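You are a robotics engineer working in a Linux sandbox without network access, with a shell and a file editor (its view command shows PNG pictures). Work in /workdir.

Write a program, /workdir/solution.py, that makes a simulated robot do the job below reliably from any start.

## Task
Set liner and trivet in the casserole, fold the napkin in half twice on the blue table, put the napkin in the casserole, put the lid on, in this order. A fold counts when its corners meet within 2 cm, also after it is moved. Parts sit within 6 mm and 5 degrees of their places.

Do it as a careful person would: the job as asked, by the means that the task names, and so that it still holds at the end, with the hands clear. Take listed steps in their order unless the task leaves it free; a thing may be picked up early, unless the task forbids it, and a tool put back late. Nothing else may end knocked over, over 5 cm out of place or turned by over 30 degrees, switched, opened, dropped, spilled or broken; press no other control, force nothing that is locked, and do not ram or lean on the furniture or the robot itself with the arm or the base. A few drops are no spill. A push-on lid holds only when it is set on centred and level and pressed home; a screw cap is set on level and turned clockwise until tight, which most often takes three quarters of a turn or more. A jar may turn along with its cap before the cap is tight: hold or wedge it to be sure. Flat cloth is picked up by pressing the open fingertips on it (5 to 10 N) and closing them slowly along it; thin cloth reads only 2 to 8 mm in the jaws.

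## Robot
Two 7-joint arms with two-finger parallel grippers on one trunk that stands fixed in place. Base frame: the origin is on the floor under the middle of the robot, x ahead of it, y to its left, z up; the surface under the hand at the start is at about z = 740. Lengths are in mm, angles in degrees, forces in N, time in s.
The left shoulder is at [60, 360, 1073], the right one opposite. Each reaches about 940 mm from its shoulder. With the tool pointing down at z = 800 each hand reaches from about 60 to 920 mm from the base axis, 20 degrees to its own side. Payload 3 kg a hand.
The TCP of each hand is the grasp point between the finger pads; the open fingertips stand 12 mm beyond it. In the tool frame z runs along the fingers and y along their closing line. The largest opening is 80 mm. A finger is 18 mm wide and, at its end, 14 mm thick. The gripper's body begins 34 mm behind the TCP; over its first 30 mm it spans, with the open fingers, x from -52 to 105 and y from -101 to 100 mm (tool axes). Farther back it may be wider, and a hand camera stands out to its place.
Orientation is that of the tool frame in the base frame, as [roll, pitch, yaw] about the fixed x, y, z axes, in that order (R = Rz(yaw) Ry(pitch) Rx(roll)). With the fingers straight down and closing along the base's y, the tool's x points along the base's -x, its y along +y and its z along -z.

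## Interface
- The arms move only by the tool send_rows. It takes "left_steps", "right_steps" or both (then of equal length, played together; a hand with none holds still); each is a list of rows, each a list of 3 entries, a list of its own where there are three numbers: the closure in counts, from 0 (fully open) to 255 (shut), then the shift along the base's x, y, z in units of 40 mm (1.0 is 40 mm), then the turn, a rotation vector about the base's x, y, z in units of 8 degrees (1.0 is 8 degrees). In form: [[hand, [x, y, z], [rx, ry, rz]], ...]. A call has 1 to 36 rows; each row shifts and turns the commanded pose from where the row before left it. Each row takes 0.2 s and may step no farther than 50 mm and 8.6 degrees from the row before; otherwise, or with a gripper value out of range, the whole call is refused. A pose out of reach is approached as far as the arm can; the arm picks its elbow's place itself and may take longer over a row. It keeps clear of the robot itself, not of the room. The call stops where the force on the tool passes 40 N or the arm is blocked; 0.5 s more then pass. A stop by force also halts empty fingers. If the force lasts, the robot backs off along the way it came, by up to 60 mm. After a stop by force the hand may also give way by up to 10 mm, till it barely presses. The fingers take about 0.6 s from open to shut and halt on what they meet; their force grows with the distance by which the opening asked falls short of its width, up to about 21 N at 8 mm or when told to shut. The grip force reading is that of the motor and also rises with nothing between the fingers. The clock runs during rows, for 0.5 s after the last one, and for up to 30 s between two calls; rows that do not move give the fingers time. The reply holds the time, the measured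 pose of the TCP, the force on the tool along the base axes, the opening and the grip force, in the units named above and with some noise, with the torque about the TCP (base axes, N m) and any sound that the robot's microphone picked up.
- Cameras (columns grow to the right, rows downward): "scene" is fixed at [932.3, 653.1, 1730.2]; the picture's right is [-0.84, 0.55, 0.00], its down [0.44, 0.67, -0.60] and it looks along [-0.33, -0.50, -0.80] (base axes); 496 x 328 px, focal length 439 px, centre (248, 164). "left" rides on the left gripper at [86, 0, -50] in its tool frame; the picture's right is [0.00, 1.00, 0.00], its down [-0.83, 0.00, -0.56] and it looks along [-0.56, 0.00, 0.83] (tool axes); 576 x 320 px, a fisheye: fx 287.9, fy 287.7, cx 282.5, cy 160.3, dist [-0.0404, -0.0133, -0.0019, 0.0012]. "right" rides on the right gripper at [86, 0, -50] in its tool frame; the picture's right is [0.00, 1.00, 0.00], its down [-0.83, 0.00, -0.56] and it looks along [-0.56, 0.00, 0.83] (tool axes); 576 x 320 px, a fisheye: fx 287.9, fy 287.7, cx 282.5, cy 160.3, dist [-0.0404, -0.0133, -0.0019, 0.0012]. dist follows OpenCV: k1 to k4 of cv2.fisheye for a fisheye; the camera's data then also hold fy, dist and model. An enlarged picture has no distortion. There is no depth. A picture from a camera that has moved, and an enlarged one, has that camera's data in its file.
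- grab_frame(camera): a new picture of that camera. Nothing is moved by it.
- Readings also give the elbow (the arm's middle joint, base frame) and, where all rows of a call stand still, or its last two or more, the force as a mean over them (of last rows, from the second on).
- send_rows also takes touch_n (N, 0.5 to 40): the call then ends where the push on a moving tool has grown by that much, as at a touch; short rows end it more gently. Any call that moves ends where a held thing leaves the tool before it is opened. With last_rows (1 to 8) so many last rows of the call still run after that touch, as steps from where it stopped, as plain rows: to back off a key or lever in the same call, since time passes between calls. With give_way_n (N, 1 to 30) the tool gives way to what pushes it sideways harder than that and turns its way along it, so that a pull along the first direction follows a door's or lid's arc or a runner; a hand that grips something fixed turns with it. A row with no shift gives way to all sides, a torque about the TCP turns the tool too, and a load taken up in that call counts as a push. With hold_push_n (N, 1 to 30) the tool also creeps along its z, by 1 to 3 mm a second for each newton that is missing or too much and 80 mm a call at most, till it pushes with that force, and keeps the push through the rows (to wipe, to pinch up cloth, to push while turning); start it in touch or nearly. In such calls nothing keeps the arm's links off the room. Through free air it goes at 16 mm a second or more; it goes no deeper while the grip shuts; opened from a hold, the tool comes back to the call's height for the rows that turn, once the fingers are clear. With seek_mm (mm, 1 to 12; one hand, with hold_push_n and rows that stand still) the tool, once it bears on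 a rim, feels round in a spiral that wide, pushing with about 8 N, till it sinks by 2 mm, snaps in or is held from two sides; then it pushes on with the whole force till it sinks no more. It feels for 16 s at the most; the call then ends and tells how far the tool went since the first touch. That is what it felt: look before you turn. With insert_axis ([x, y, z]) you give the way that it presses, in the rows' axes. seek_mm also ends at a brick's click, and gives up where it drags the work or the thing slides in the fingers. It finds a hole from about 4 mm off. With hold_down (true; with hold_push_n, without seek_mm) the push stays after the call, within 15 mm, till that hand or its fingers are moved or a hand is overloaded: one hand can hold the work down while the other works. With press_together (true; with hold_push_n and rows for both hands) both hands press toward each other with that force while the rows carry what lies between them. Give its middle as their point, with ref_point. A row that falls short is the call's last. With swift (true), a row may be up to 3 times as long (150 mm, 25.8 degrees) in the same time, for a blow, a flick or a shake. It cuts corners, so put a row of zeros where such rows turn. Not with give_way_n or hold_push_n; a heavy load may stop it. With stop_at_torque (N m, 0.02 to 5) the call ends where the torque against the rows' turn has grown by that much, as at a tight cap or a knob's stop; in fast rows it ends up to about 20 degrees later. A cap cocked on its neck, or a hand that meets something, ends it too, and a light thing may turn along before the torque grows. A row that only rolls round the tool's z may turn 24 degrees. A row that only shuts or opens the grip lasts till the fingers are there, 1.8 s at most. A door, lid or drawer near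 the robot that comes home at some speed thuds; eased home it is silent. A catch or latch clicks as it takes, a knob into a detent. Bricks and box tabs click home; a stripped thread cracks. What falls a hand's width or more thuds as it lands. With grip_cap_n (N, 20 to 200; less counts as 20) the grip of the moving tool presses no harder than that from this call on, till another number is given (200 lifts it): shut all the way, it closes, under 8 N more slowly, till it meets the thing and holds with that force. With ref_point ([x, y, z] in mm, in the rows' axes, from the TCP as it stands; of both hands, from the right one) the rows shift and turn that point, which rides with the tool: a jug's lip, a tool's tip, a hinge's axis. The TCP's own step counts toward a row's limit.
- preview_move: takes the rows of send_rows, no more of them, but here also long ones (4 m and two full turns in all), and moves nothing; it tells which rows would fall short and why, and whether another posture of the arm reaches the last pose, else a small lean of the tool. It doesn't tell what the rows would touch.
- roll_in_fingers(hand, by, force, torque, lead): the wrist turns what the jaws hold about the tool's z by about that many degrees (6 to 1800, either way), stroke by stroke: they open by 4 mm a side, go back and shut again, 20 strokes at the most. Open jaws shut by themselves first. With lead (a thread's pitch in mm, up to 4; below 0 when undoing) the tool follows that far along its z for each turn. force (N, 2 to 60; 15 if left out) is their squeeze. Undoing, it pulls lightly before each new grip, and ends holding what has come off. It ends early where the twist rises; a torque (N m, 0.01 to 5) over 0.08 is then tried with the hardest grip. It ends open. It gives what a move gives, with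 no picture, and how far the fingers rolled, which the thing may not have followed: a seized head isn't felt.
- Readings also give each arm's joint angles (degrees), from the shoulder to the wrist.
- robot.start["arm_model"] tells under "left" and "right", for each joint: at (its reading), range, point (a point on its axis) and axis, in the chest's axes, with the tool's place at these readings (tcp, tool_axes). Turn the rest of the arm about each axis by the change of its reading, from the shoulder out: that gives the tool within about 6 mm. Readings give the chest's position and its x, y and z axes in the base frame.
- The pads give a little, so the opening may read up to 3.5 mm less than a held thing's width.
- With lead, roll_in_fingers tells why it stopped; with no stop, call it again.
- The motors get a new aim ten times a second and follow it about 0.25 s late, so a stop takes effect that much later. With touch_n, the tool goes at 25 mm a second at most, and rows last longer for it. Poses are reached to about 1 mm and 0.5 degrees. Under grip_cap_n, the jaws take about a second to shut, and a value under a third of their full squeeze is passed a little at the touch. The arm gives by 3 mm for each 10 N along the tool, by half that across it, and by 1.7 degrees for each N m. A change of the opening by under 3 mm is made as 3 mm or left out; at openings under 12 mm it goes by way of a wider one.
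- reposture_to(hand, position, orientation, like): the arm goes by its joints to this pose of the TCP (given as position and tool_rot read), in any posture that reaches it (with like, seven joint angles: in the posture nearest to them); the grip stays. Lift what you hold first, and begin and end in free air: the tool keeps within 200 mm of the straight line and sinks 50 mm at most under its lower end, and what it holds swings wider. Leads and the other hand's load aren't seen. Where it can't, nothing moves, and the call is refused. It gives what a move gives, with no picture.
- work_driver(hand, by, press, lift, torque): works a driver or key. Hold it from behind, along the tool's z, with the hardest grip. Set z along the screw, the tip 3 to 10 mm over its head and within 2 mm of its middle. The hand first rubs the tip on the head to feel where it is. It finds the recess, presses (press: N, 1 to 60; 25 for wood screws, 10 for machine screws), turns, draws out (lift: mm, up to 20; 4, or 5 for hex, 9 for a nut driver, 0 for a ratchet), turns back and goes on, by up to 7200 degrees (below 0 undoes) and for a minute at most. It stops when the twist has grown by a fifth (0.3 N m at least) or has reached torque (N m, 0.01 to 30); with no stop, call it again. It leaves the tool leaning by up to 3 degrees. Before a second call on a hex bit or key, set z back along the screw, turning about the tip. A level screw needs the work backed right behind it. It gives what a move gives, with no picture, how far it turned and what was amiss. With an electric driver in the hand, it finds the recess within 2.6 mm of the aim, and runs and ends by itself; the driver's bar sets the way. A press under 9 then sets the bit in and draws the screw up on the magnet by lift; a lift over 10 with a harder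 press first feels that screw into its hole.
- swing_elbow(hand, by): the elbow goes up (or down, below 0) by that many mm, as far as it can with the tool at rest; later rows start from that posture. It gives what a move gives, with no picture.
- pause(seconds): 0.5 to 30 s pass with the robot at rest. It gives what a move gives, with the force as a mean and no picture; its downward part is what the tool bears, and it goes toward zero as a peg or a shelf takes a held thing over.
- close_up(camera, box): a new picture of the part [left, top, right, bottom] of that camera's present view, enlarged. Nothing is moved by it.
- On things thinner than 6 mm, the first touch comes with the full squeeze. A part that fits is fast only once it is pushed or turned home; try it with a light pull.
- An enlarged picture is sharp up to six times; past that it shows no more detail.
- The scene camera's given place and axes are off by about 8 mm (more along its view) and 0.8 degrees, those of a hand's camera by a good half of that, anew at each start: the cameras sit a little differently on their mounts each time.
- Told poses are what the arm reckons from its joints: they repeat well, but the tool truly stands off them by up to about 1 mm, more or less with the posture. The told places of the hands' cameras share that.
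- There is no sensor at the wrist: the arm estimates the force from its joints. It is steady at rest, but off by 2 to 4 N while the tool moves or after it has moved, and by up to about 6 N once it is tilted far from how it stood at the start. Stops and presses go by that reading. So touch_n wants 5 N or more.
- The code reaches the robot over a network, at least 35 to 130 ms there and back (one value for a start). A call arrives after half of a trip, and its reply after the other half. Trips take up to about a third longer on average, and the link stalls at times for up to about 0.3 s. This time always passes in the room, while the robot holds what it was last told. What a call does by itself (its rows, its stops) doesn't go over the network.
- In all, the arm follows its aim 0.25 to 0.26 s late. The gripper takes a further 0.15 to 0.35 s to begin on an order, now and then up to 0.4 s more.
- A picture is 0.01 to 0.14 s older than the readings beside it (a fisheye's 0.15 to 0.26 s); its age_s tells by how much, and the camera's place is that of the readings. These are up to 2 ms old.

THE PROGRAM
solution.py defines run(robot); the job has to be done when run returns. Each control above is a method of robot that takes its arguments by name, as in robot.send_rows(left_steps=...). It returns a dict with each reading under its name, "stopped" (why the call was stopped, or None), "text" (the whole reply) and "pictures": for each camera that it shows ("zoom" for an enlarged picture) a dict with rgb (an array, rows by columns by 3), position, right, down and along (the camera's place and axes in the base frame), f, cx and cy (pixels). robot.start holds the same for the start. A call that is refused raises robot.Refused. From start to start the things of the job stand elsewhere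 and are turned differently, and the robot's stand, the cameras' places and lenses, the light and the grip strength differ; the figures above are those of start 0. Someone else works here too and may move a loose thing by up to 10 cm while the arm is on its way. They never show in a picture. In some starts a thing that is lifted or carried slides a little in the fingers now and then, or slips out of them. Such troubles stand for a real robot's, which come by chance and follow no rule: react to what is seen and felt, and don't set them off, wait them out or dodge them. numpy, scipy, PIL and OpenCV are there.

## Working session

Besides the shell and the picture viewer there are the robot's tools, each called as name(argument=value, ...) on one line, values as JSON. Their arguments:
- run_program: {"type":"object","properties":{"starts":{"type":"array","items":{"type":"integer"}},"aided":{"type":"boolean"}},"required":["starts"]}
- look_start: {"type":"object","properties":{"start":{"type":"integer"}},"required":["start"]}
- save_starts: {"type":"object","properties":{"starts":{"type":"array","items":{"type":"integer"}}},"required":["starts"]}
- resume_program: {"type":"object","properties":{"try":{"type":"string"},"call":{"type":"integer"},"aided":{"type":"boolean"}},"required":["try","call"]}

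Start 0 reads:
t: 0.0
left_position: [527.2, 181.2, 1086.6]
left_tool_rot: [180.0, 0.0, 180.0]
left_contact_force: [0.0, 0.0, 0.0]
left_ft_torque: [0.0, 0.0, 0.0]
left_grip_width: 79.9
left_gripper_force: 0.3
left_joint angles: [16.0, -8.8, 4.8, 126.3, 0.8, 62.5, 20.3]
left_elbow: [90.0, 343.9, 1398.1]
right_position: [494.5, -161.7, 1051.0]
right_tool_rot: [179.9, 0.0, 179.9]
right_contact_force: [0.0, 0.0, 0.0]
right_ft_torque: [0.0, 0.0, 0.0]
right_grip_width: 79.9
right_gripper_force: 0.1
right_joint angles: [18.7, -10.7, 5.7, 133.7, 1.3, 56.9, 23.7]
right_elbow: [78.2, -345.1, 1398.9]
chest position: [0.0, -0.1, 1073.1]
chest axes: [[1.0, -0.0002, 0.0], [0.0002, 1.0, 0.0], [0.0, 0.0, 1.0]]
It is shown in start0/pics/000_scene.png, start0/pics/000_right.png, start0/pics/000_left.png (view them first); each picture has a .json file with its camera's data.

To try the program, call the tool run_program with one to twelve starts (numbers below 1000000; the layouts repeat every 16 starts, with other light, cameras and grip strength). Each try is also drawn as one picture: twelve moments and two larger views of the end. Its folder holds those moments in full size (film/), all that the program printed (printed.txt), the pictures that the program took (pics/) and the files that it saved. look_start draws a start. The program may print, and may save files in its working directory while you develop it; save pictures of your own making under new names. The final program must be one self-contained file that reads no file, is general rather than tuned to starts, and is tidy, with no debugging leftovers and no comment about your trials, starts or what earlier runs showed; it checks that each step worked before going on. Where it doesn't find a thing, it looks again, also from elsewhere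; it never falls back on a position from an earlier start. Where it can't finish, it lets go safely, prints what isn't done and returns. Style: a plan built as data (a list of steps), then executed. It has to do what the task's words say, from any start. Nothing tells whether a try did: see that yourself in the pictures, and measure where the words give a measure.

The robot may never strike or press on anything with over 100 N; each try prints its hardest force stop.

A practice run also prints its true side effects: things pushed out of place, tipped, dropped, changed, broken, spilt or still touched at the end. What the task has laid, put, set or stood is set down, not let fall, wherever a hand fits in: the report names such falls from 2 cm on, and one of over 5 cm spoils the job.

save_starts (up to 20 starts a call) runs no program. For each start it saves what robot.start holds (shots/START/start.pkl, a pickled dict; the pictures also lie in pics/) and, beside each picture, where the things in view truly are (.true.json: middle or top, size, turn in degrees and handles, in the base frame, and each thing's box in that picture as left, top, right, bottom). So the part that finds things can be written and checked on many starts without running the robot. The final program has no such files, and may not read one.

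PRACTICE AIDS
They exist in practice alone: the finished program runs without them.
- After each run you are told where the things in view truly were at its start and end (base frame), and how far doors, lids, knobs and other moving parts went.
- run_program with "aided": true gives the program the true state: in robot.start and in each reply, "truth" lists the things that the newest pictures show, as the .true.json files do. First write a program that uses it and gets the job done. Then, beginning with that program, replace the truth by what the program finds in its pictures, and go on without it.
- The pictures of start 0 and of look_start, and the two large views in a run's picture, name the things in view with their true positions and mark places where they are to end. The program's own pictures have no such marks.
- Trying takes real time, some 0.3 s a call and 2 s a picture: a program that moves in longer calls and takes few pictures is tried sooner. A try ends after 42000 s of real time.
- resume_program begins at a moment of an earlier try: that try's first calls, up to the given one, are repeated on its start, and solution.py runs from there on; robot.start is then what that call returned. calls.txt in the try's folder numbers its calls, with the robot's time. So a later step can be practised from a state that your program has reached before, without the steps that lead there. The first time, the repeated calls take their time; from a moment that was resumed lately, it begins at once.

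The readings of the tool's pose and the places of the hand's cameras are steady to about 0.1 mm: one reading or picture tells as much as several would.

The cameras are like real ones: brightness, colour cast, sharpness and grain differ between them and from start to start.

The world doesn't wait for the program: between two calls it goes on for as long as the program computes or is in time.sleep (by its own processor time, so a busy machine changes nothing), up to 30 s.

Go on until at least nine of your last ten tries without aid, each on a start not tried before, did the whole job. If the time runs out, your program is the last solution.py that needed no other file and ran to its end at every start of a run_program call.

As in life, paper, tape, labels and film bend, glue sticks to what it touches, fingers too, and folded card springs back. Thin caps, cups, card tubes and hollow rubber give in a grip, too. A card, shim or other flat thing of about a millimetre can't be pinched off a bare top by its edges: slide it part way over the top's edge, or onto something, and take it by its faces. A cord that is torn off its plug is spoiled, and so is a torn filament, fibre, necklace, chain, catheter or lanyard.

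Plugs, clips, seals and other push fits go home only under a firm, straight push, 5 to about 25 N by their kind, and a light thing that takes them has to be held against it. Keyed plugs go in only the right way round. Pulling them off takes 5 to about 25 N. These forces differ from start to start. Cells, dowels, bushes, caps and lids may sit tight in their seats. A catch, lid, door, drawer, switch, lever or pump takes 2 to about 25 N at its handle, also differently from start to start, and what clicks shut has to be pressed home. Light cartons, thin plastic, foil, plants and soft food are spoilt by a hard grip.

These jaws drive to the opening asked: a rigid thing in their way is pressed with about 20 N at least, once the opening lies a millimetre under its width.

```bash
cd /workdir; ls -laR . | head -50; cat start0/pics/*.json; nproc; free -g; python3 -V; pip list 2>/dev/null
```

```text
.:
total 16
drwxr-xr-x  4 agent agent 4096 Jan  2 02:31 .
drwxr-xr-x 22 root  root  4096 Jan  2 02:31 ..
drwxr-xr-x  2 agent agent 4096 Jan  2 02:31 pics
drwxr-xr-x  3 agent agent 4096 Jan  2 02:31 start0

./pics:
total 8
drwxr-xr-x 2 agent agent 4096 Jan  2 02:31 .
drwxr-xr-x 4 agent agent 4096 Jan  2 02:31 ..

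./start0:
total 12
drwxr-xr-x 3 agent agent 4096 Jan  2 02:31 .
drwxr-xr-x 4 agent agent 4096 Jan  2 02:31 ..
drwxr-xr-x 2 agent agent 4096 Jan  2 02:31 pics

./start0/pics:
total 700
drwxr-xr-x 2 agent agent   4096 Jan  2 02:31 .
drwxr-xr-x 3 agent agent   4096 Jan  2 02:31 ..
-rw-r--r-- 1 agent agent    273 Jan  1  1970 000_left.json
-rw-r--r-- 1 agent agent 228892 Jan  1  1970 000_left.png
-rw-r--r-- 1 agent agent    273 Jan  1  1970 000_right.json
-rw-r--r-- 1 agent agent 214289 Jan  1  1970 000_right.png
-rw-r--r-- 1 agent agent    196 Jan  1  1970 000_scene.json
-rw-r--r-- 1 agent agent 247864 Jan  1  1970 000_scene.png
{"position": [440.6, 180.6, 1138.6], "right": [0.0019, 1.0, -0.0003], "down": [0.8265, -0.0014, 0.5629], "along": [0.5629, -0.0014, -0.8265], "f": 287.9, "cx": 282.5, "cy": 160.3, "fy": 287.7, "dist": [-0.0404, -0.0133, -0.0019, 0.0012], "model": "fisheye", "age_s": 0.198}{"position": [409.0, -160.9, 1102.0], "right": [0.0031, 1.0, 0.0005], "down": [0.8267, -0.0028, 0.5626], "along": [0.5626, -0.0013, -0.8267], "f": 287.9, "cx": 282.5, "cy": 160.3, "fy": 287.7, "dist": [-0.0404, -0.0133, -0.0019, 0.0012], "model": "fisheye", "age_s": 0.242}{"position": [932.3, 653.1, 1730.2], "right": [-0.8382, 0.5454, 0.0], "down": [0.4364, 0.6707, -0.5997], "along": [-0.3271, -0.5027, -0.8002], "f": 439.2, "cx": 248.0, "cy": 164.0, "age_s": 0.033}2
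               total        used        free      shared  buff/cache   available
Mem:               3           0           3           0           0           3
Swap:              0           0           0
Python 3.13.15
```

View /workdir/start0/pics/000_scene.png

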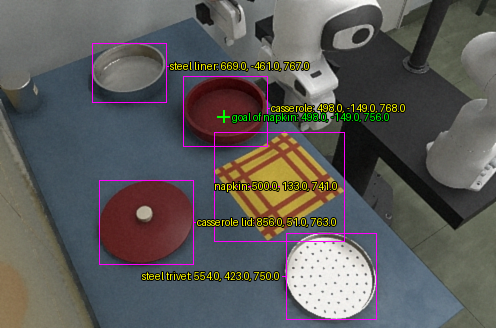

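View /workdir/start0/pics/000_right.png

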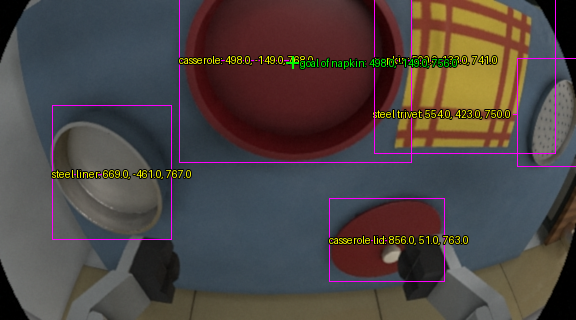

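View /workdir/start0/pics/000_left.png

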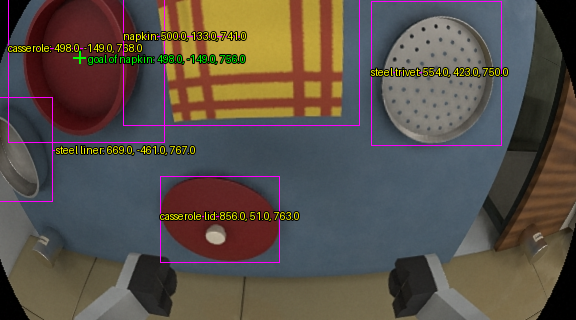

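save_starts(starts=[0,1,2,3,4,5,6,7,8,9,10,11,12,13,14,15])

```text
shots/0: start.pkl, pics/000_scene.true.json, pics/000_right.true.json, pics/000_left.true.json
shots/1: start.pkl, pics/000_scene.true.json, pics/000_right.true.json, pics/000_left.true.json
shots/2: start.pkl, pics/000_scene.true.json, pics/000_right.true.json, pics/000_left.true.json
shots/3: start.pkl, pics/000_scene.true.json, pics/000_right.true.json, pics/000_left.true.json
shots/4: start.pkl, pics/000_scene.true.json, pics/000_right.true.json, pics/000_left.true.json
shots/5: start.pkl, pics/000_scene.true.json, pics/000_right.true.json, pics/000_left.true.json
shots/6: start.pkl, pics/000_scene.true.json, pics/000_right.true.json, pics/000_left.true.json
shots/7: start.pkl, pics/000_scene.true.json, pics/000_right.true.json, pics/000_left.true.json
shots/8: start.pkl, pics/000_scene.true.json, pics/000_right.true.json, pics/000_left.true.json
shots/9: start.pkl, pics/000_scene.true.json, pics/000_right.true.json, pics/000_left.true.json
shots/10: start.pkl, pics/000_scene.true.json, pics/000_right.true.json, pics/000_left.true.json
shots/11: start.pkl, pics/000_scene.true.json, pics/000_right.true.json, pics/000_left.true.json
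shots/12: start.pkl, pics/000_scene.true.json, pics/000_right.true.json, pics/000_left.true.json
shots/13: start.pkl, pics/000_scene.true.json, pics/000_right.true.json, pics/000_left.true.json
shots/14: start.pkl, pics/000_scene.true.json, pics/000_right.true.json, pics/000_left.true.json
shots/15: start.pkl, pics/000_scene.true.json, pics/000_right.true.json, pics/000_left.true.json
```

```bash
cd /workdir; ls -R shots | head -40; cat shots/0/pics/*.true.json; python3 -c "
import cv2, scipy, numpy; print(cv2.__version__, scipy.__version__, numpy.__version__)"
```

```text
shots:
0
1
10
11
12
13
14
15
2
3
4
5
6
7
8
9

shots/0:
pics
start.pkl

shots/0/pics:
000_left.json
000_left.png
000_left.true.json
000_right.json
000_right.png
000_right.true.json
000_scene.json
000_scene.png
000_scene.true.json

shots/1:
pics
start.pkl

shots/1/pics:
000_left.json
000_left.png
{"time_s": 0.0, "things": [{"name": "casserole", "centre": [498.0, -149.0, 768.0], "size": [248.0, 248.0, 56.0], "yaw": -96.0, "tilt": 0, "foot_top_z": [740.0, 796.0], "box": [8, -48, 164, 142]}, {"name": "steel liner", "centre": [669.0, -461.0, 767.0], "size": [232.0, 232.0, 54.0], "yaw": -122.0, "tilt": 0, "foot_top_z": [740.0, 794.0], "handles": [[576.0, -402.0, 780.0]], "box": [-12, 97, 52, 201]}, {"name": "steel trivet", "centre": [554.0, 423.0, 750.0], "size": [210.0, 210.0, 20.0], "yaw": 29.0, "tilt": 0, "foot_top_z": [740.0, 760.0], "handles": [[605.0, 333.0, 754.0]], "box": [371, 1, 501, 145]}, {"name": "napkin", "centre": [500.0, 133.0, 741.0], "corners": [[632.0, 8.0, 743.0], [626.0, 267.0, 742.0], [367.0, 257.0, 741.0], [380.0, -2.0, 742.0]], "top_z": 747.0, "own_corners": [[367.0, 257.0, 741.0], [380.0, -2.0, 742.0], [632.0, 8.0, 743.0], [626.0, 267.0, 742.0]], "lies_open": 1.0, "box": [123, -57,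 359, 125]}, {"name": "blue table", "top": [700.0, 0.0, 740.0], "size": [1280.0, 700.0], "yaw": -90.0}, {"name": "casserole", "top": [498.0, -149.0, 756.0], "size": [160.0, 160.0], "yaw": -96.0}, {"name": "casserole lid", "centre": [856.0, 51.0, 763.0], "size": [240.0, 240.0, 46.0], "yaw": -134.0, "tilt": 0, "foot_top_z": [740.0, 786.0], "handles": [[856.0, 51.0, 778.0]], "box": [160, 176, 279, 262]}]}{"time_s": 0.0, "things": [{"name": "casserole", "centre": [498.0, -149.0, 768.0], "size": [248.0, 248.0, 56.0], "yaw": -96.0, "tilt": 0, "foot_top_z": [740.0, 796.0], "box": [179, -39, 411, 162]}, {"name": "steel liner", "centre": [669.0, -461.0, 767.0], "size": [232.0, 232.0, 54.0], "yaw": -122.0, "tilt": 0, "foot_top_z": [740.0, 794.0], "handles": [[576.0, -402.0, 780.0]], "box": [52, 105, 171, 239]}, {"name": "steel trivet", "centre": [554.0, 423.0, 750.0], "size": [210.0, 210.0, 20.0], "yaw": 29.0, "tilt": 0, "foot_top_z": [740.0, 760.0], "handles": [[605.0, 333.0, 754.0]], "box": [517, 58, 582, 166]}, {"name": "napkin", "centre": [500.0, 133.0, 741.0], "corners": [[632.0, 8.0, 743.0], [626.0, 267.0, 742.0], [367.0, 257.0, 741.0], [380.0, -2.0, 742.0]], "top_z": 747.0, "own_corners": [[367.0, 257.0, 741.0], [380.0, -2.0, 742.0], [632.0, 8.0, 743.0], [626.0, 267.0, 742.0]], "lies_open": 1.0, "box": [374, -36, 555, 153]}, {"name": "blue table", "top": [700.0, 0.0, 740.0], "size": [1280.0, 700.0], "yaw": -90.0}, {"name": "casserole", "top": [498.0, -149.0, 756.0], "size": [160.0, 160.0], "yaw": -96.0}, {"name": "casserole lid", "centre": [856.0, 51.0, 763.0], "size": [240.0, 240.0, 46.0], "yaw": -134.0, "tilt": 0, "foot_top_z": [740.0, 786.0], "handles": [[856.0, 51.0, 778.0]], "box": [329, 198, 444, 281]}]}{"time_s": 0.0, "things": [{"name": "casserole", "centre": [498.0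, -149.0, 768.0], "size": [248.0, 248.0, 56.0], "yaw": -96.0, "tilt": 0, "foot_top_z": [740.0, 796.0], "box": [183, 76, 267, 146]}, {"name": "steel liner", "centre": [669.0, -461.0, 767.0], "size": [232.0, 232.0, 54.0], "yaw": -122.0, "tilt": 0, "foot_top_z": [740.0, 794.0], "handles": [[576.0, -402.0, 780.0]], "box": [92, 43, 166, 102]}, {"name": "steel trivet", "centre": [554.0, 423.0, 750.0], "size": [210.0, 210.0, 20.0], "yaw": 29.0, "tilt": 0, "foot_top_z": [740.0, 760.0], "handles": [[605.0, 333.0, 754.0]], "box": [286, 233, 376, 319]}, {"name": "napkin", "centre": [500.0, 133.0, 741.0], "corners": [[632.0, 8.0, 743.0], [626.0, 267.0, 742.0], [367.0, 257.0, 741.0], [380.0, -2.0, 742.0]], "top_z": 747.0, "own_corners": [[367.0, 257.0, 741.0], [380.0, -2.0, 742.0], [632.0, 8.0, 743.0], [626.0, 267.0, 742.0]], "lies_open": 1.0, "box": [214, 132, 344, 241]}, {"name": "blue table", "top": [700.0, 0.0, 740.0], "size": [1280.0, 700.0], "yaw": -90.0}, {"name": "casserole", "top": [498.0, -149.0, 756.0], "size": [160.0, 160.0], "yaw": -96.0}, {"name": "casserole lid", "centre": [856.0, 51.0, 763.0], "size": [240.0, 240.0, 46.0], "yaw": -134.0, "tilt": 0, "foot_top_z": [740.0, 786.0], "handles": [[856.0, 51.0, 778.0]], "box": [99, 180, 193, 264]}]}4.12.0 1.16.1 2.3.5
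```

```bash
cd /workdir; mkdir -p dev; cat > dev/sum.py <<'E'
import json,pickle,cv2,numpy as np
ims={'scene':[], 'left':[], 'right':[]}
for s in range(16):
    T={}
    for c in ims:
        for t in json.load(open(f'shots/{s}/pics/000_{c}.true.json'))['things']:
            T[t['name']+('_top' if 'top' in t else '')]=t
        ims[c].append(cv2.imread(f'shots/{s}/pics/000_{c}.png'))
    st=pickle.load(open(f'shots/{s}/start.pkl','rb'))
    print('---',s, st['left_position'],st['right_position'], st['chest position'], st['pictures']['scene']['position'])
    for k,t in T.items():
        print('  ',k,{a:b for a,b in t.items() if a not in('name','box','own_corners','tilt','lies_open')})
for c in ims:
    print([i.shape for i in ims[c]])
    try:
        cv2.imwrite(f'dev/all_{c}.png',np.vstack([np.hstack(ims[c][4*i:4*i+4]) for i in range(4)]))
    except Exception as e: print(e)
for k,v in st.items():
    if k!='pictures': print(k,v)
print({k:v for k,v in st['pictures']['left'].items() if k!='rgb'})
E
python3 dev/sum.py
```

```text
--- 0 [527.2, 181.2, 1086.6] [494.5, -161.7, 1051.0] [0.0, -0.1, 1073.1] [ 932.3  653.1 1730.2]
   casserole {'centre': [498.0, -149.0, 768.0], 'size': [248.0, 248.0, 56.0], 'yaw': -96.0, 'foot_top_z': [740.0, 796.0]}
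   steel liner {'centre': [669.0, -461.0, 767.0], 'size': [232.0, 232.0, 54.0], 'yaw': -122.0, 'foot_top_z': [740.0, 794.0], 'handles': [[576.0, -402.0, 780.0]]}
   steel trivet {'centre': [554.0, 423.0, 750.0], 'size': [210.0, 210.0, 20.0], 'yaw': 29.0, 'foot_top_z': [740.0, 760.0], 'handles': [[605.0, 333.0, 754.0]]}
   napkin {'centre': [500.0, 133.0, 741.0], 'corners': [[632.0, 8.0, 743.0], [626.0, 267.0, 742.0], [367.0, 257.0, 741.0], [380.0, -2.0, 742.0]], 'top_z': 747.0}
   blue table_top {'top': [700.0, 0.0, 740.0], 'size': [1280.0, 700.0], 'yaw': -90.0}
   casserole_top {'top': [498.0, -149.0, 756.0], 'size': [160.0, 160.0], 'yaw': -96.0}
   casserole lid {'centre': [856.0, 51.0, 763.0], 'size': [240.0, 240.0, 46.0], 'yaw': -134.0, 'foot_top_z': [740.0, 786.0], 'handles': [[856.0, 51.0, 778.0]]}
--- 1 [623.7, 262.2, 1002.3] [525.7, -252.9, 1007.1] [-0.1, -0.0, 1072.9] [ 854.8  870.6 1959.1]
   casserole {'centre': [540.0, -216.0, 768.0], 'size': [248.0, 248.0, 56.0], 'yaw': -106.0, 'foot_top_z': [740.0, 796.0]}
   steel liner {'centre': [477.0, -517.0, 767.0], 'size': [232.0, 232.0, 54.0], 'yaw': -87.0, 'foot_top_z': [740.0, 794.0], 'handles': [[367.0, -522.0, 780.0]]}
   steel trivet {'centre': [647.0, 396.0, 750.0], 'size': [210.0, 210.0, 20.0], 'yaw': 77.0, 'foot_top_z': [740.0, 760.0], 'handles': [[748.0, 373.0, 754.0]]}
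   napkin {'centre': [520.0, 88.0, 741.0], 'corners': [[656.0, -33.0, 743.0], [642.0, 225.0, 742.0], [384.0, 208.0, 741.0], [405.0, -50.0, 743.0]], 'top_z': 747.0}
   blue table_top {'top': [700.0, -50.0, 740.0], 'size': [1280.0, 700.0], 'yaw': -90.0}
   casserole_top {'top': [540.0, -216.0, 756.0], 'size': [160.0, 160.0], 'yaw': -106.0}
   casserole lid {'centre': [857.0, 0.0, 763.0], 'size': [240.0, 240.0, 46.0], 'yaw': 103.0, 'foot_top_z': [740.0, 786.0], 'handles': [[857.0, 0.0, 778.0]]}
--- 2 [572.5, 232.0, 995.5] [477.6, -243.9, 1035.6] [0.1, -0.1, 1073.1] [ 942.9  589.4 1725.3]
   casserole {'centre': [496.0, -159.0, 768.0], 'size': [248.0, 248.0, 56.0], 'yaw': -91.0, 'foot_top_z': [740.0, 796.0]}
   steel liner {'centre': [523.0, -466.0, 767.0], 'size': [232.0, 232.0, 54.0], 'yaw': -34.0, 'foot_top_z': [740.0, 794.0], 'handles': [[461.0, -557.0, 780.0]]}
   steel trivet {'centre': [578.0, 430.0, 750.0], 'size': [210.0, 210.0, 20.0], 'yaw': -170.0, 'foot_top_z': [740.0, 760.0], 'handles': [[560.0, 531.0, 754.0]]}
   napkin {'centre': [520.0, 138.0, 741.0], 'corners': [[656.0, 17.0, 743.0], [642.0, 275.0, 742.0], [384.0, 258.0, 741.0], [405.0, 0.0, 743.0]], 'top_z': 747.0}
   blue table_top {'top': [700.0, 0.0, 740.0], 'size': [1280.0, 700.0], 'yaw': -90.0}
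   casserole_top {'top': [496.0, -159.0, 756.0], 'size': [160.0, 160.0], 'yaw': -91.0}
   casserole lid {'centre': [844.0, 65.0, 763.0], 'size': [240.0, 240.0, 46.0], 'yaw': 87.0, 'foot_top_z': [740.0, 786.0], 'handles': [[844.0, 65.0, 778.0]]}
--- 3 [538.1, 164.8, 1057.7] [491.4, -268.4, 1061.6] [0.0, -0.1, 1072.9] [ 767.7  682.8 1651.7]
   casserole {'centre': [482.0, -195.0, 768.0], 'size': [248.0, 248.0, 56.0], 'yaw': -89.0, 'foot_top_z': [740.0, 796.0]}
   steel liner {'centre': [469.0, -516.0, 767.0], 'size': [232.0, 232.0, 54.0], 'yaw': 132.0, 'foot_top_z': [740.0, 794.0], 'handles': [[551.0, -443.0, 780.0]]}
   steel trivet {'centre': [603.0, 375.0, 750.0], 'size': [210.0, 210.0, 20.0], 'yaw': 15.0, 'foot_top_z': [740.0, 760.0], 'handles': [[629.0, 275.0, 754.0]]}
   napkin {'centre': [520.0, 88.0, 741.0], 'corners': [[656.0, -33.0, 743.0], [642.0, 225.0, 742.0], [384.0, 208.0, 741.0], [405.0, -50.0, 743.0]], 'top_z': 747.0}
   blue table_top {'top': [700.0, -50.0, 740.0], 'size': [1280.0, 700.0], 'yaw': -90.0}
   casserole_top {'top': [482.0, -195.0, 756.0], 'size': [160.0, 160.0], 'yaw': -89.0}
   casserole lid {'centre': [850.0, -39.0, 763.0], 'size': [240.0, 240.0, 46.0], 'yaw': 21.0, 'foot_top_z': [740.0, 786.0], 'handles': [[850.0, -39.0, 778.0]]}
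--- 4 [523.7, 214.7, 1035.5] [543.2, -307.3, 1042.8] [-0.0, 0.0, 1073.2] [ 652.8  640.3 1807.2]
   casserole {'centre': [492.0, -195.0, 768.0], 'size': [248.0, 248.0, 56.0], 'yaw': -94.0, 'foot_top_z': [740.0, 796.0]}
   steel liner {'centre': [550.0, -504.0, 767.0], 'size': [232.0, 232.0, 54.0], 'yaw': 64.0, 'foot_top_z': [740.0, 794.0], 'handles': [[648.0, -552.0, 780.0]]}
   steel trivet {'centre': [501.0, 406.0, 750.0], 'size': [210.0, 210.0, 20.0], 'yaw': -61.0, 'foot_top_z': [740.0, 760.0], 'handles': [[411.0, 355.0, 754.0]]}
   napkin {'centre': [520.0, 88.0, 741.0], 'corners': [[656.0, -33.0, 743.0], [642.0, 225.0, 742.0], [384.0, 208.0, 741.0], [405.0, -50.0, 743.0]], 'top_z': 747.0}
   blue table_top {'top': [700.0, -50.0, 740.0], 'size': [1280.0, 700.0], 'yaw': -90.0}
   casserole_top {'top': [492.0, -195.0, 756.0], 'size': [160.0, 160.0], 'yaw': -94.0}
   casserole lid {'centre': [867.0, 42.0, 763.0], 'size': [240.0, 240.0, 46.0], 'yaw': 65.0, 'foot_top_z': [740.0, 786.0], 'handles': [[867.0, 42.0, 778.0]]}
--- 5 [499.5, 153.6, 991.7] [532.3, -274.8, 1067.9] [0.0, 0.2, 1072.9] [ 836.4  811.7 1603.2]
   casserole {'centre': [504.0, -244.0, 768.0], 'size': [248.0, 248.0, 56.0], 'yaw': 90.0, 'foot_top_z': [740.0, 796.0]}
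   steel liner {'centre': [544.0, -521.0, 767.0], 'size': [232.0, 232.0, 54.0], 'yaw': -10.0, 'foot_top_z': [740.0, 794.0], 'handles': [[526.0, -629.0, 780.0]]}
   steel trivet {'centre': [439.0, 422.0, 750.0], 'size': [210.0, 210.0, 20.0], 'yaw': -20.0, 'foot_top_z': [740.0, 760.0], 'handles': [[403.0, 325.0, 754.0]]}
   napkin {'centre': [520.0, 88.0, 741.0], 'corners': [[656.0, -33.0, 743.0], [642.0, 225.0, 742.0], [384.0, 208.0, 741.0], [405.0, -50.0, 743.0]], 'top_z': 747.0}
   blue table_top {'top': [700.0, -50.0, 740.0], 'size': [1280.0, 700.0], 'yaw': -90.0}
   casserole_top {'top': [504.0, -244.0, 756.0], 'size': [160.0, 160.0], 'yaw': 90.0}
   casserole lid {'centre': [821.0, 22.0, 763.0], 'size': [240.0, 240.0, 46.0], 'yaw': -107.0, 'foot_top_z': [740.0, 786.0], 'handles': [[821.0, 22.0, 778.0]]}
--- 6 [603.5, 299.9, 1055.6] [601.8, -296.1, 1048.9] [0.0, 0.1, 1072.9] [  75.1  698.3 1471.6]
   casserole {'centre': [582.0, -172.0, 768.0], 'size': [248.0, 248.0, 56.0], 'yaw': -90.0, 'foot_top_z': [740.0, 796.0]}
   steel liner {'centre': [608.0, -474.0, 767.0], 'size': [232.0, 232.0, 54.0], 'yaw': -161.0, 'foot_top_z': [740.0, 794.0], 'handles': [[572.0, -371.0, 780.0]]}
   steel trivet {'centre': [627.0, 426.0, 750.0], 'size': [210.0, 210.0, 20.0], 'yaw': 124.0, 'foot_top_z': [740.0, 760.0], 'handles': [[713.0, 483.0, 754.0]]}
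   napkin {'centre': [520.0, 138.0, 741.0], 'corners': [[656.0, 17.0, 743.0], [642.0, 275.0, 742.0], [384.0, 258.0, 741.0], [405.0, 0.0, 743.0]], 'top_z': 747.0}
   blue table_top {'top': [700.0, 0.0, 740.0], 'size': [1280.0, 700.0], 'yaw': -90.0}
   casserole_top {'top': [582.0, -172.0, 756.0], 'size': [160.0, 160.0], 'yaw': -90.0}
   casserole lid {'centre': [879.0, 20.0, 763.0], 'size': [240.0, 240.0, 46.0], 'yaw': -102.0, 'foot_top_z': [740.0, 786.0], 'handles': [[879.0, 20.0, 778.0]]}
--- 7 [443.7, 299.9, 1053.1] [570.4, -118.9, 1058.0] [-0.0, -0.0, 1073.1] [ 671.2  853.1 1683.5]
   casserole {'centre': [624.0, -67.0, 768.0], 'size': [248.0, 248.0, 56.0], 'yaw': -89.0, 'foot_top_z': [740.0, 796.0]}
   steel liner {'centre': [652.0, -337.0, 767.0], 'size': [232.0, 232.0, 54.0], 'yaw': -5.0, 'foot_top_z': [740.0, 794.0], 'handles': [[642.0, -446.0, 780.0]]}
   steel trivet {'centre': [688.0, 542.0, 750.0], 'size': [210.0, 210.0, 20.0], 'yaw': 50.0, 'foot_top_z': [740.0, 760.0], 'handles': [[767.0, 476.0, 754.0]]}
   napkin {'centre': [620.0, 238.0, 741.0], 'corners': [[756.0, 117.0, 743.0], [742.0, 375.0, 742.0], [484.0, 358.0, 741.0], [505.0, 100.0, 743.0]], 'top_z': 747.0}
   blue table_top {'top': [800.0, 100.0, 740.0], 'size': [1280.0, 700.0], 'yaw': -90.0}
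   casserole_top {'top': [624.0, -67.0, 756.0], 'size': [160.0, 160.0], 'yaw': -89.0}
   casserole lid {'centre': [902.0, 143.0, 763.0], 'size': [240.0, 240.0, 46.0], 'yaw': 88.0, 'foot_top_z': [740.0, 786.0], 'handles': [[902.0, 143.0, 778.0]]}
--- 8 [551.5, 171.2, 1051.6] [587.7, -287.0, 1043.1] [0.0, 0.1, 1073.0] [ 102.3  668.7 1473.6]
   casserole {'centre': [494.0, -245.0, 768.0], 'size': [248.0, 248.0, 56.0], 'yaw': -91.0, 'foot_top_z': [740.0, 796.0]}
   steel liner {'centre': [493.0, -565.0, 767.0], 'size': [232.0, 232.0, 54.0], 'yaw': -121.0, 'foot_top_z': [740.0, 794.0], 'handles': [[399.0, -508.0, 780.0]]}
   steel trivet {'centre': [643.0, 386.0, 750.0], 'size': [210.0, 210.0, 20.0], 'yaw': 94.0, 'foot_top_z': [740.0, 760.0], 'handles': [[746.0, 392.0, 754.0]]}
   napkin {'centre': [482.0, 34.0, 741.0], 'corners': [[615.0, -90.0, 743.0], [607.0, 168.0, 742.0], [349.0, 157.0, 741.0], [363.0, -101.0, 742.0]], 'top_z': 747.0}
   blue table_top {'top': [700.0, -100.0, 740.0], 'size': [1280.0, 700.0], 'yaw': -90.0}
   casserole_top {'top': [494.0, -245.0, 756.0], 'size': [160.0, 160.0], 'yaw': -91.0}
   casserole lid {'centre': [822.0, 41.0, 763.0], 'size': [240.0, 240.0, 46.0], 'yaw': 1.0, 'foot_top_z': [740.0, 786.0], 'handles': [[822.0, 41.0, 778.0]]}
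--- 9 [508.9, 204.6, 1044.7] [505.4, -181.2, 1077.8] [-0.0, -0.0, 1073.2] [ 860.1  773.5 1659.3]
   casserole {'centre': [550.0, -176.0, 768.0], 'size': [248.0, 248.0, 56.0], 'yaw': 177.0, 'foot_top_z': [740.0, 796.0]}
   steel liner {'centre': [523.0, -487.0, 767.0], 'size': [232.0, 232.0, 54.0], 'yaw': -179.0, 'foot_top_z': [740.0, 794.0], 'handles': [[521.0, -378.0, 780.0]]}
   steel trivet {'centre': [671.0, 473.0, 750.0], 'size': [210.0, 210.0, 20.0], 'yaw': 165.0, 'foot_top_z': [740.0, 760.0], 'handles': [[699.0, 573.0, 754.0]]}
   napkin {'centre': [570.0, 138.0, 741.0], 'corners': [[706.0, 17.0, 743.0], [692.0, 275.0, 742.0], [434.0, 258.0, 741.0], [455.0, 0.0, 743.0]], 'top_z': 747.0}
   blue table_top {'top': [750.0, 0.0, 740.0], 'size': [1280.0, 700.0], 'yaw': -90.0}
   casserole_top {'top': [550.0, -176.0, 756.0], 'size': [160.0, 160.0], 'yaw': 177.0}
   casserole lid {'centre': [912.0, -101.0, 763.0], 'size': [240.0, 240.0, 46.0], 'yaw': 67.0, 'foot_top_z': [740.0, 786.0], 'handles': [[912.0, -101.0, 778.0]]}
--- 10 [642.4, 189.7, 1044.3] [559.8, -313.4, 1037.3] [0.1, -0.1, 1072.9] [ 301.9 1133.9 1634.9]
   casserole {'centre': [542.0, -234.0, 768.0], 'size': [248.0, 248.0, 56.0], 'yaw': -91.0, 'foot_top_z': [740.0, 796.0]}
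   steel liner {'centre': [536.0, -524.0, 767.0], 'size': [232.0, 232.0, 54.0], 'yaw': 17.0, 'foot_top_z': [740.0, 794.0], 'handles': [[568.0, -629.0, 780.0]]}
   steel trivet {'centre': [589.0, 376.0, 750.0], 'size': [210.0, 210.0, 20.0], 'yaw': 124.0, 'foot_top_z': [740.0, 760.0], 'handles': [[675.0, 434.0, 754.0]]}
   napkin {'centre': [559.0, 81.0, 741.0], 'corners': [[688.0, -47.0, 743.0], [688.0, 211.0, 742.0], [430.0, 209.0, 741.0], [436.0, -50.0, 742.0]], 'top_z': 747.0}
   blue table_top {'top': [750.0, -50.0, 740.0], 'size': [1280.0, 700.0], 'yaw': -90.0}
   casserole_top {'top': [542.0, -234.0, 756.0], 'size': [160.0, 160.0], 'yaw': -91.0}
   casserole lid {'centre': [897.0, -172.0, 763.0], 'size': [240.0, 240.0, 46.0], 'yaw': 137.0, 'foot_top_z': [740.0, 786.0], 'handles': [[897.0, -172.0, 778.0]]}
--- 11 [654.7, 146.0, 997.2] [497.2, -315.3, 1000.8] [-0.0, -0.0, 1073.1] [ 519.1  817.6 1454.2]
   casserole {'centre': [508.0, -188.0, 768.0], 'size': [248.0, 248.0, 56.0], 'yaw': -93.0, 'foot_top_z': [740.0, 796.0]}
   steel liner {'centre': [588.0, -511.0, 767.0], 'size': [232.0, 232.0, 54.0], 'yaw': -61.0, 'foot_top_z': [740.0, 794.0], 'handles': [[492.0, -563.0, 780.0]]}
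   steel trivet {'centre': [541.0, 359.0, 750.0], 'size': [210.0, 210.0, 20.0], 'yaw': 6.0, 'foot_top_z': [740.0, 760.0], 'handles': [[551.0, 256.0, 754.0]]}
   napkin {'centre': [487.0, 113.0, 741.0], 'corners': [[627.0, -3.0, 743.0], [604.0, 254.0, 742.0], [347.0, 228.0, 741.0], [376.0, -29.0, 742.0]], 'top_z': 747.0}
   blue table_top {'top': [700.0, -50.0, 740.0], 'size': [1280.0, 700.0], 'yaw': -90.0}
   casserole_top {'top': [508.0, -188.0, 756.0], 'size': [160.0, 160.0], 'yaw': -93.0}
   casserole lid {'centre': [828.0, -72.0, 763.0], 'size': [240.0, 240.0, 46.0], 'yaw': -113.0, 'foot_top_z': [740.0, 786.0], 'handles': [[828.0, -72.0, 778.0]]}
--- 12 [426.2, 286.8, 1087.5] [664.1, -169.0, 1001.0] [-0.1, 0.1, 1073.1] [ 941.5 1107.4 1891.3]
   casserole {'centre': [582.0, -53.0, 768.0], 'size': [248.0, 248.0, 56.0], 'yaw': -93.0, 'foot_top_z': [740.0, 796.0]}
   steel liner {'centre': [595.0, -346.0, 767.0], 'size': [232.0, 232.0, 54.0], 'yaw': -103.0, 'foot_top_z': [740.0, 794.0], 'handles': [[489.0, -321.0, 780.0]]}
   steel trivet {'centre': [665.0, 528.0, 750.0], 'size': [210.0, 210.0, 20.0], 'yaw': 135.0, 'foot_top_z': [740.0, 760.0], 'handles': [[737.0, 602.0, 754.0]]}
   napkin {'centre': [494.0, 243.0, 741.0], 'corners': [[623.0, 115.0, 743.0], [623.0, 373.0, 742.0], [365.0, 370.0, 741.0], [371.0, 112.0, 742.0]], 'top_z': 747.0}
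   blue table_top {'top': [700.0, 100.0, 740.0], 'size': [1280.0, 700.0], 'yaw': -90.0}
   casserole_top {'top': [582.0, -53.0, 756.0], 'size': [160.0, 160.0], 'yaw': -93.0}
   casserole lid {'centre': [894.0, 166.0, 763.0], 'size': [240.0, 240.0, 46.0], 'yaw': 124.0, 'foot_top_z': [740.0, 786.0], 'handles': [[894.0, 166.0, 778.0]]}
--- 13 [557.9, 358.5, 1069.5] [513.9, -171.9, 1068.9] [-0.2, 0.0, 1073.1] [ 255.7 1169.6 1748.6]
   casserole {'centre': [542.0, -111.0, 768.0], 'size': [248.0, 248.0, 56.0], 'yaw': -93.0, 'foot_top_z': [740.0, 796.0]}
   steel liner {'centre': [550.0, -445.0, 767.0], 'size': [232.0, 232.0, 54.0], 'yaw': -87.0, 'foot_top_z': [740.0, 794.0], 'handles': [[441.0, -452.0, 780.0]]}
   steel trivet {'centre': [540.0, 488.0, 750.0], 'size': [210.0, 210.0, 20.0], 'yaw': -117.0, 'foot_top_z': [740.0, 760.0], 'handles': [[448.0, 535.0, 754.0]]}
   napkin {'centre': [482.0, 177.0, 741.0], 'corners': [[622.0, 61.0, 743.0], [599.0, 318.0, 742.0], [342.0, 292.0, 741.0], [372.0, 35.0, 741.0]], 'top_z': 747.0}
   blue table_top {'top': [700.0, 50.0, 740.0], 'size': [1280.0, 700.0], 'yaw': -90.0}
   casserole_top {'top': [542.0, -111.0, 756.0], 'size': [160.0, 160.0], 'yaw': -93.0}
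   casserole lid {'centre': [855.0, 178.0, 763.0], 'size': [240.0, 240.0, 46.0], 'yaw': 23.0, 'foot_top_z': [740.0, 786.0], 'handles': [[855.0, 178.0, 778.0]]}
--- 14 [545.1, 400.4, 1037.1] [618.2, -165.1, 1096.3] [-0.1, 0.0, 1073.1] [ 993.1  833.4 1691.3]
   casserole {'centre': [563.0, -42.0, 768.0], 'size': [248.0, 248.0, 56.0], 'yaw': -86.0, 'foot_top_z': [740.0, 796.0]}
   steel liner {'centre': [593.0, -367.0, 767.0], 'size': [232.0, 232.0, 54.0], 'yaw': 60.0, 'foot_top_z': [740.0, 794.0], 'handles': [[687.0, -422.0, 780.0]]}
   steel trivet {'centre': [511.0, 587.0, 750.0], 'size': [210.0, 210.0, 20.0], 'yaw': 79.0, 'foot_top_z': [740.0, 760.0], 'handles': [[612.0, 568.0, 754.0]]}
   napkin {'centre': [545.0, 233.0, 741.0], 'corners': [[682.0, 113.0, 743.0], [666.0, 371.0, 742.0], [408.0, 352.0, 741.0], [431.0, 94.0, 742.0]], 'top_z': 747.0}
   blue table_top {'top': [750.0, 100.0, 740.0], 'size': [1280.0, 700.0], 'yaw': -90.0}
   casserole_top {'top': [563.0, -42.0, 756.0], 'size': [160.0, 160.0], 'yaw': -86.0}
   casserole lid {'centre': [882.0, 107.0, 763.0], 'size': [240.0, 240.0, 46.0], 'yaw': -92.0, 'foot_top_z': [740.0, 786.0], 'handles': [[882.0, 107.0, 778.0]]}
--- 15 [466.3, 276.4, 1061.9] [646.1, -236.0, 1037.0] [-0.0, -0.1, 1073.0] [ 842.1  976.5 1968.6]
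   casserole {'centre': [499.0, -134.0, 768.0], 'size': [248.0, 248.0, 56.0], 'yaw': 11.0, 'foot_top_z': [740.0, 796.0]}
   steel liner {'centre': [487.0, -423.0, 767.0], 'size': [232.0, 232.0, 54.0], 'yaw': 179.0, 'foot_top_z': [740.0, 794.0], 'handles': [[489.0, -313.0, 780.0]]}
   steel trivet {'centre': [630.0, 499.0, 750.0], 'size': [210.0, 210.0, 20.0], 'yaw': 116.0, 'foot_top_z': [740.0, 760.0], 'handles': [[723.0, 544.0, 754.0]]}
   napkin {'centre': [520.0, 188.0, 741.0], 'corners': [[656.0, 67.0, 743.0], [642.0, 325.0, 742.0], [384.0, 308.0, 741.0], [405.0, 50.0, 743.0]], 'top_z': 747.0}
   blue table_top {'top': [700.0, 50.0, 740.0], 'size': [1280.0, 700.0], 'yaw': -90.0}
   casserole_top {'top': [499.0, -134.0, 756.0], 'size': [160.0, 160.0], 'yaw': 11.0}
   casserole lid {'centre': [850.0, 70.0, 763.0], 'size': [240.0, 240.0, 46.0], 'yaw': 177.0, 'foot_top_z': [740.0, 786.0], 'handles': [[850.0, 70.0, 778.0]]}
[(328, 496, 3), (328, 496, 3), (328, 496, 3), (328, 496, 3), (328, 496, 3), (328, 496, 3), (328, 496, 3), (328, 496, 3), (328, 496, 3), (328, 496, 3), (328, 496, 3), (328, 496, 3), (328, 496, 3), (328, 496, 3), (328, 496, 3), (328, 496, 3)]
[(320, 576, 3), (320, 576, 3), (320, 576, 3), (320, 576, 3), (320, 576, 3), (320, 576, 3), (320, 576, 3), (320, 576, 3), (320, 576, 3), (320, 576, 3), (320, 576, 3), (320, 576, 3), (320, 576, 3), (320, 576, 3), (320, 576, 3), (320, 576, 3)]
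[(320, 576, 3), (320, 576, 3), (320, 576, 3), (320, 576, 3), (320, 576, 3), (320, 576, 3), (320, 576, 3), (320, 576, 3), (320, 576, 3), (320, 576, 3), (320, 576, 3), (320, 576, 3), (320, 576, 3), (320, 576, 3), (320, 576, 3), (320, 576, 3)]
stopped None
text t: 0.0
left_position: [466.3, 276.4, 1061.9]
left_tool_rot: [-180.0, 0.0, 180.0]
left_contact_force: [0.0, 0.0, 0.0]
left_ft_torque: [0.0, 0.0, 0.0]
left_grip_width: 79.9
left_gripper_force: 0.0
left_joint angles: [4.7, -22.7, 6.5, 143.6, 2.9, 59.0, 9.2]
left_elbow: [13.0, 354.0, 1396.0]
right_position: [646.1, -236.0, 1037.0]
right_tool_rot: [180.0, 0.0, 180.0]
right_contact_force: [0.0, 0.0, 0.0]
right_ft_torque: [0.0, 0.0, 0.0]
right_grip_width: 79.9
right_gripper_force: 0.0
right_joint angles: [7.4, 10.5, 4.8, 110.1, -1.0, 59.4, 12.7]
right_elbow: [196.1, -335.2, 1369.0]
chest position: [-0.0, -0.1, 1073.0]
chest axes: [[1.0, -0.0002, 0.0], [0.0002, 1.0, 0.0], [0.0, 0.0, 1.0]]
t 0.0
left_position [466.3, 276.4, 1061.9]
left_tool_rot [-180.0, 0.0, 180.0]
left_contact_force [0.0, 0.0, 0.0]
left_ft_torque [0.0, 0.0, 0.0]
left_grip_width 79.9
left_gripper_force 0.0
left_joint angles [4.7, -22.7, 6.5, 143.6, 2.9, 59.0, 9.2]
left_elbow [13.0, 354.0, 1396.0]
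right_position [646.1, -236.0, 1037.0]
right_tool_rot [180.0, 0.0, 180.0]
right_contact_force [0.0, 0.0, 0.0]
right_ft_torque [0.0, 0.0, 0.0]
right_grip_width 79.9
right_gripper_force 0.0
right_joint angles [7.4, 10.5, 4.8, 110.1, -1.0, 59.4, 12.7]
right_elbow [196.1, -335.2, 1369.0]
chest position [-0.0, -0.1, 1073.0]
chest axes [[1.0, -0.0002, 0.0], [0.0002, 1.0, 0.0], [0.0, 0.0, 1.0]]
arm_model {'left': {'at': [4.71, -22.65, 6.52, 143.57, 2.93, 59.0, 9.23], 'range': [[-164.0, 164.0], [-99.0, 99.0], [-164.0, 164.0], [6.0, 174.0], [-164.0, 164.0], [-33.0, 179.0], [-209.0, 119.0]], 'point': [[60.0, 360.0, 0.0], [60.0, 360.0, 0.0], [-61.3, 370.0, 291.6], [13.3, 354.4, 323.2], [379.4, 290.7, 195.9], [379.4, 290.7, 195.9], [466.2, 276.6, 88.9]], 'axis': [[0.0, 0.0, -1.0], [0.0822, 0.9966, 0.0], [0.3838, -0.0316, -0.9229], [0.1861, 0.9816, 0.0437], [-0.8459, 0.1374, 0.5153], [0.1603, 0.9871, -0.0001], [0.0003, 0.0, 1.0]], 'slides': [False, False, False, False, False, False, False], 'tcp': [466.2, 276.6, -11.1], 'tool_axes': [[-1.0, -0.0002, 0.0003], [-0.0002, 1.0, 0.0], [-0.0003, 0.0, -1.0]]}, 'right': {'at': [7.44, 10.52, 4.79, 110.14, -1.03, 59.38, 12.69], 'range': [[-164.0, 164.0], [-99.0, 99.0], [-164.0, 164.0], [6.0, 174.0], [-164.0, 164.0], [-33.0, 179.0], [-209.0, 119.0]], 'point': [[60.0, -360.0, 0.0], [60.0, -360.0, 0.0], [117.2, -352.5, 310.7], [196.5, -335.2, 295.7], [560.2, -255.0, 171.1], [560.2, -255.0, 171.1], [646.1, -235.7, 64.1]], 'axis': [[0.0, 0.0, 1.0], [-0.1294, 0.9916, 0.0], [0.1811, 0.0236, 0.9832], [-0.2104, 0.9775, 0.0152], [0.8396, 0.1886, -0.5094], [-0.2193, 0.9757, -0.0002], [0.0, -0.0002, -1.0]], 'slides': [False, False, False, False, False, False, False], 'tcp': [646.1, -235.7, -35.9], 'tool_axes': [[-1.0, 0.0004, 0.0], [0.0004, 1.0, -0.0002],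 [0.0, -0.0002, -1.0]]}}
{'position': array([ 378.8,  276.2, 1113. ]), 'right': array([-1.e-03,  1.e+00, -3.e-04]), 'down': array([0.8283, 0.001 , 0.5602]), 'along': array([ 5.602e-01,  3.000e-04, -8.283e-01]), 'f': 287.9, 'cx': 282.5, 'cy': 160.3, 'fy': 287.7, 'dist': array([-0.0404, -0.0133, -0.0019,  0.0012]), 'model': 'fisheye', 'age_s': 0.222}
```

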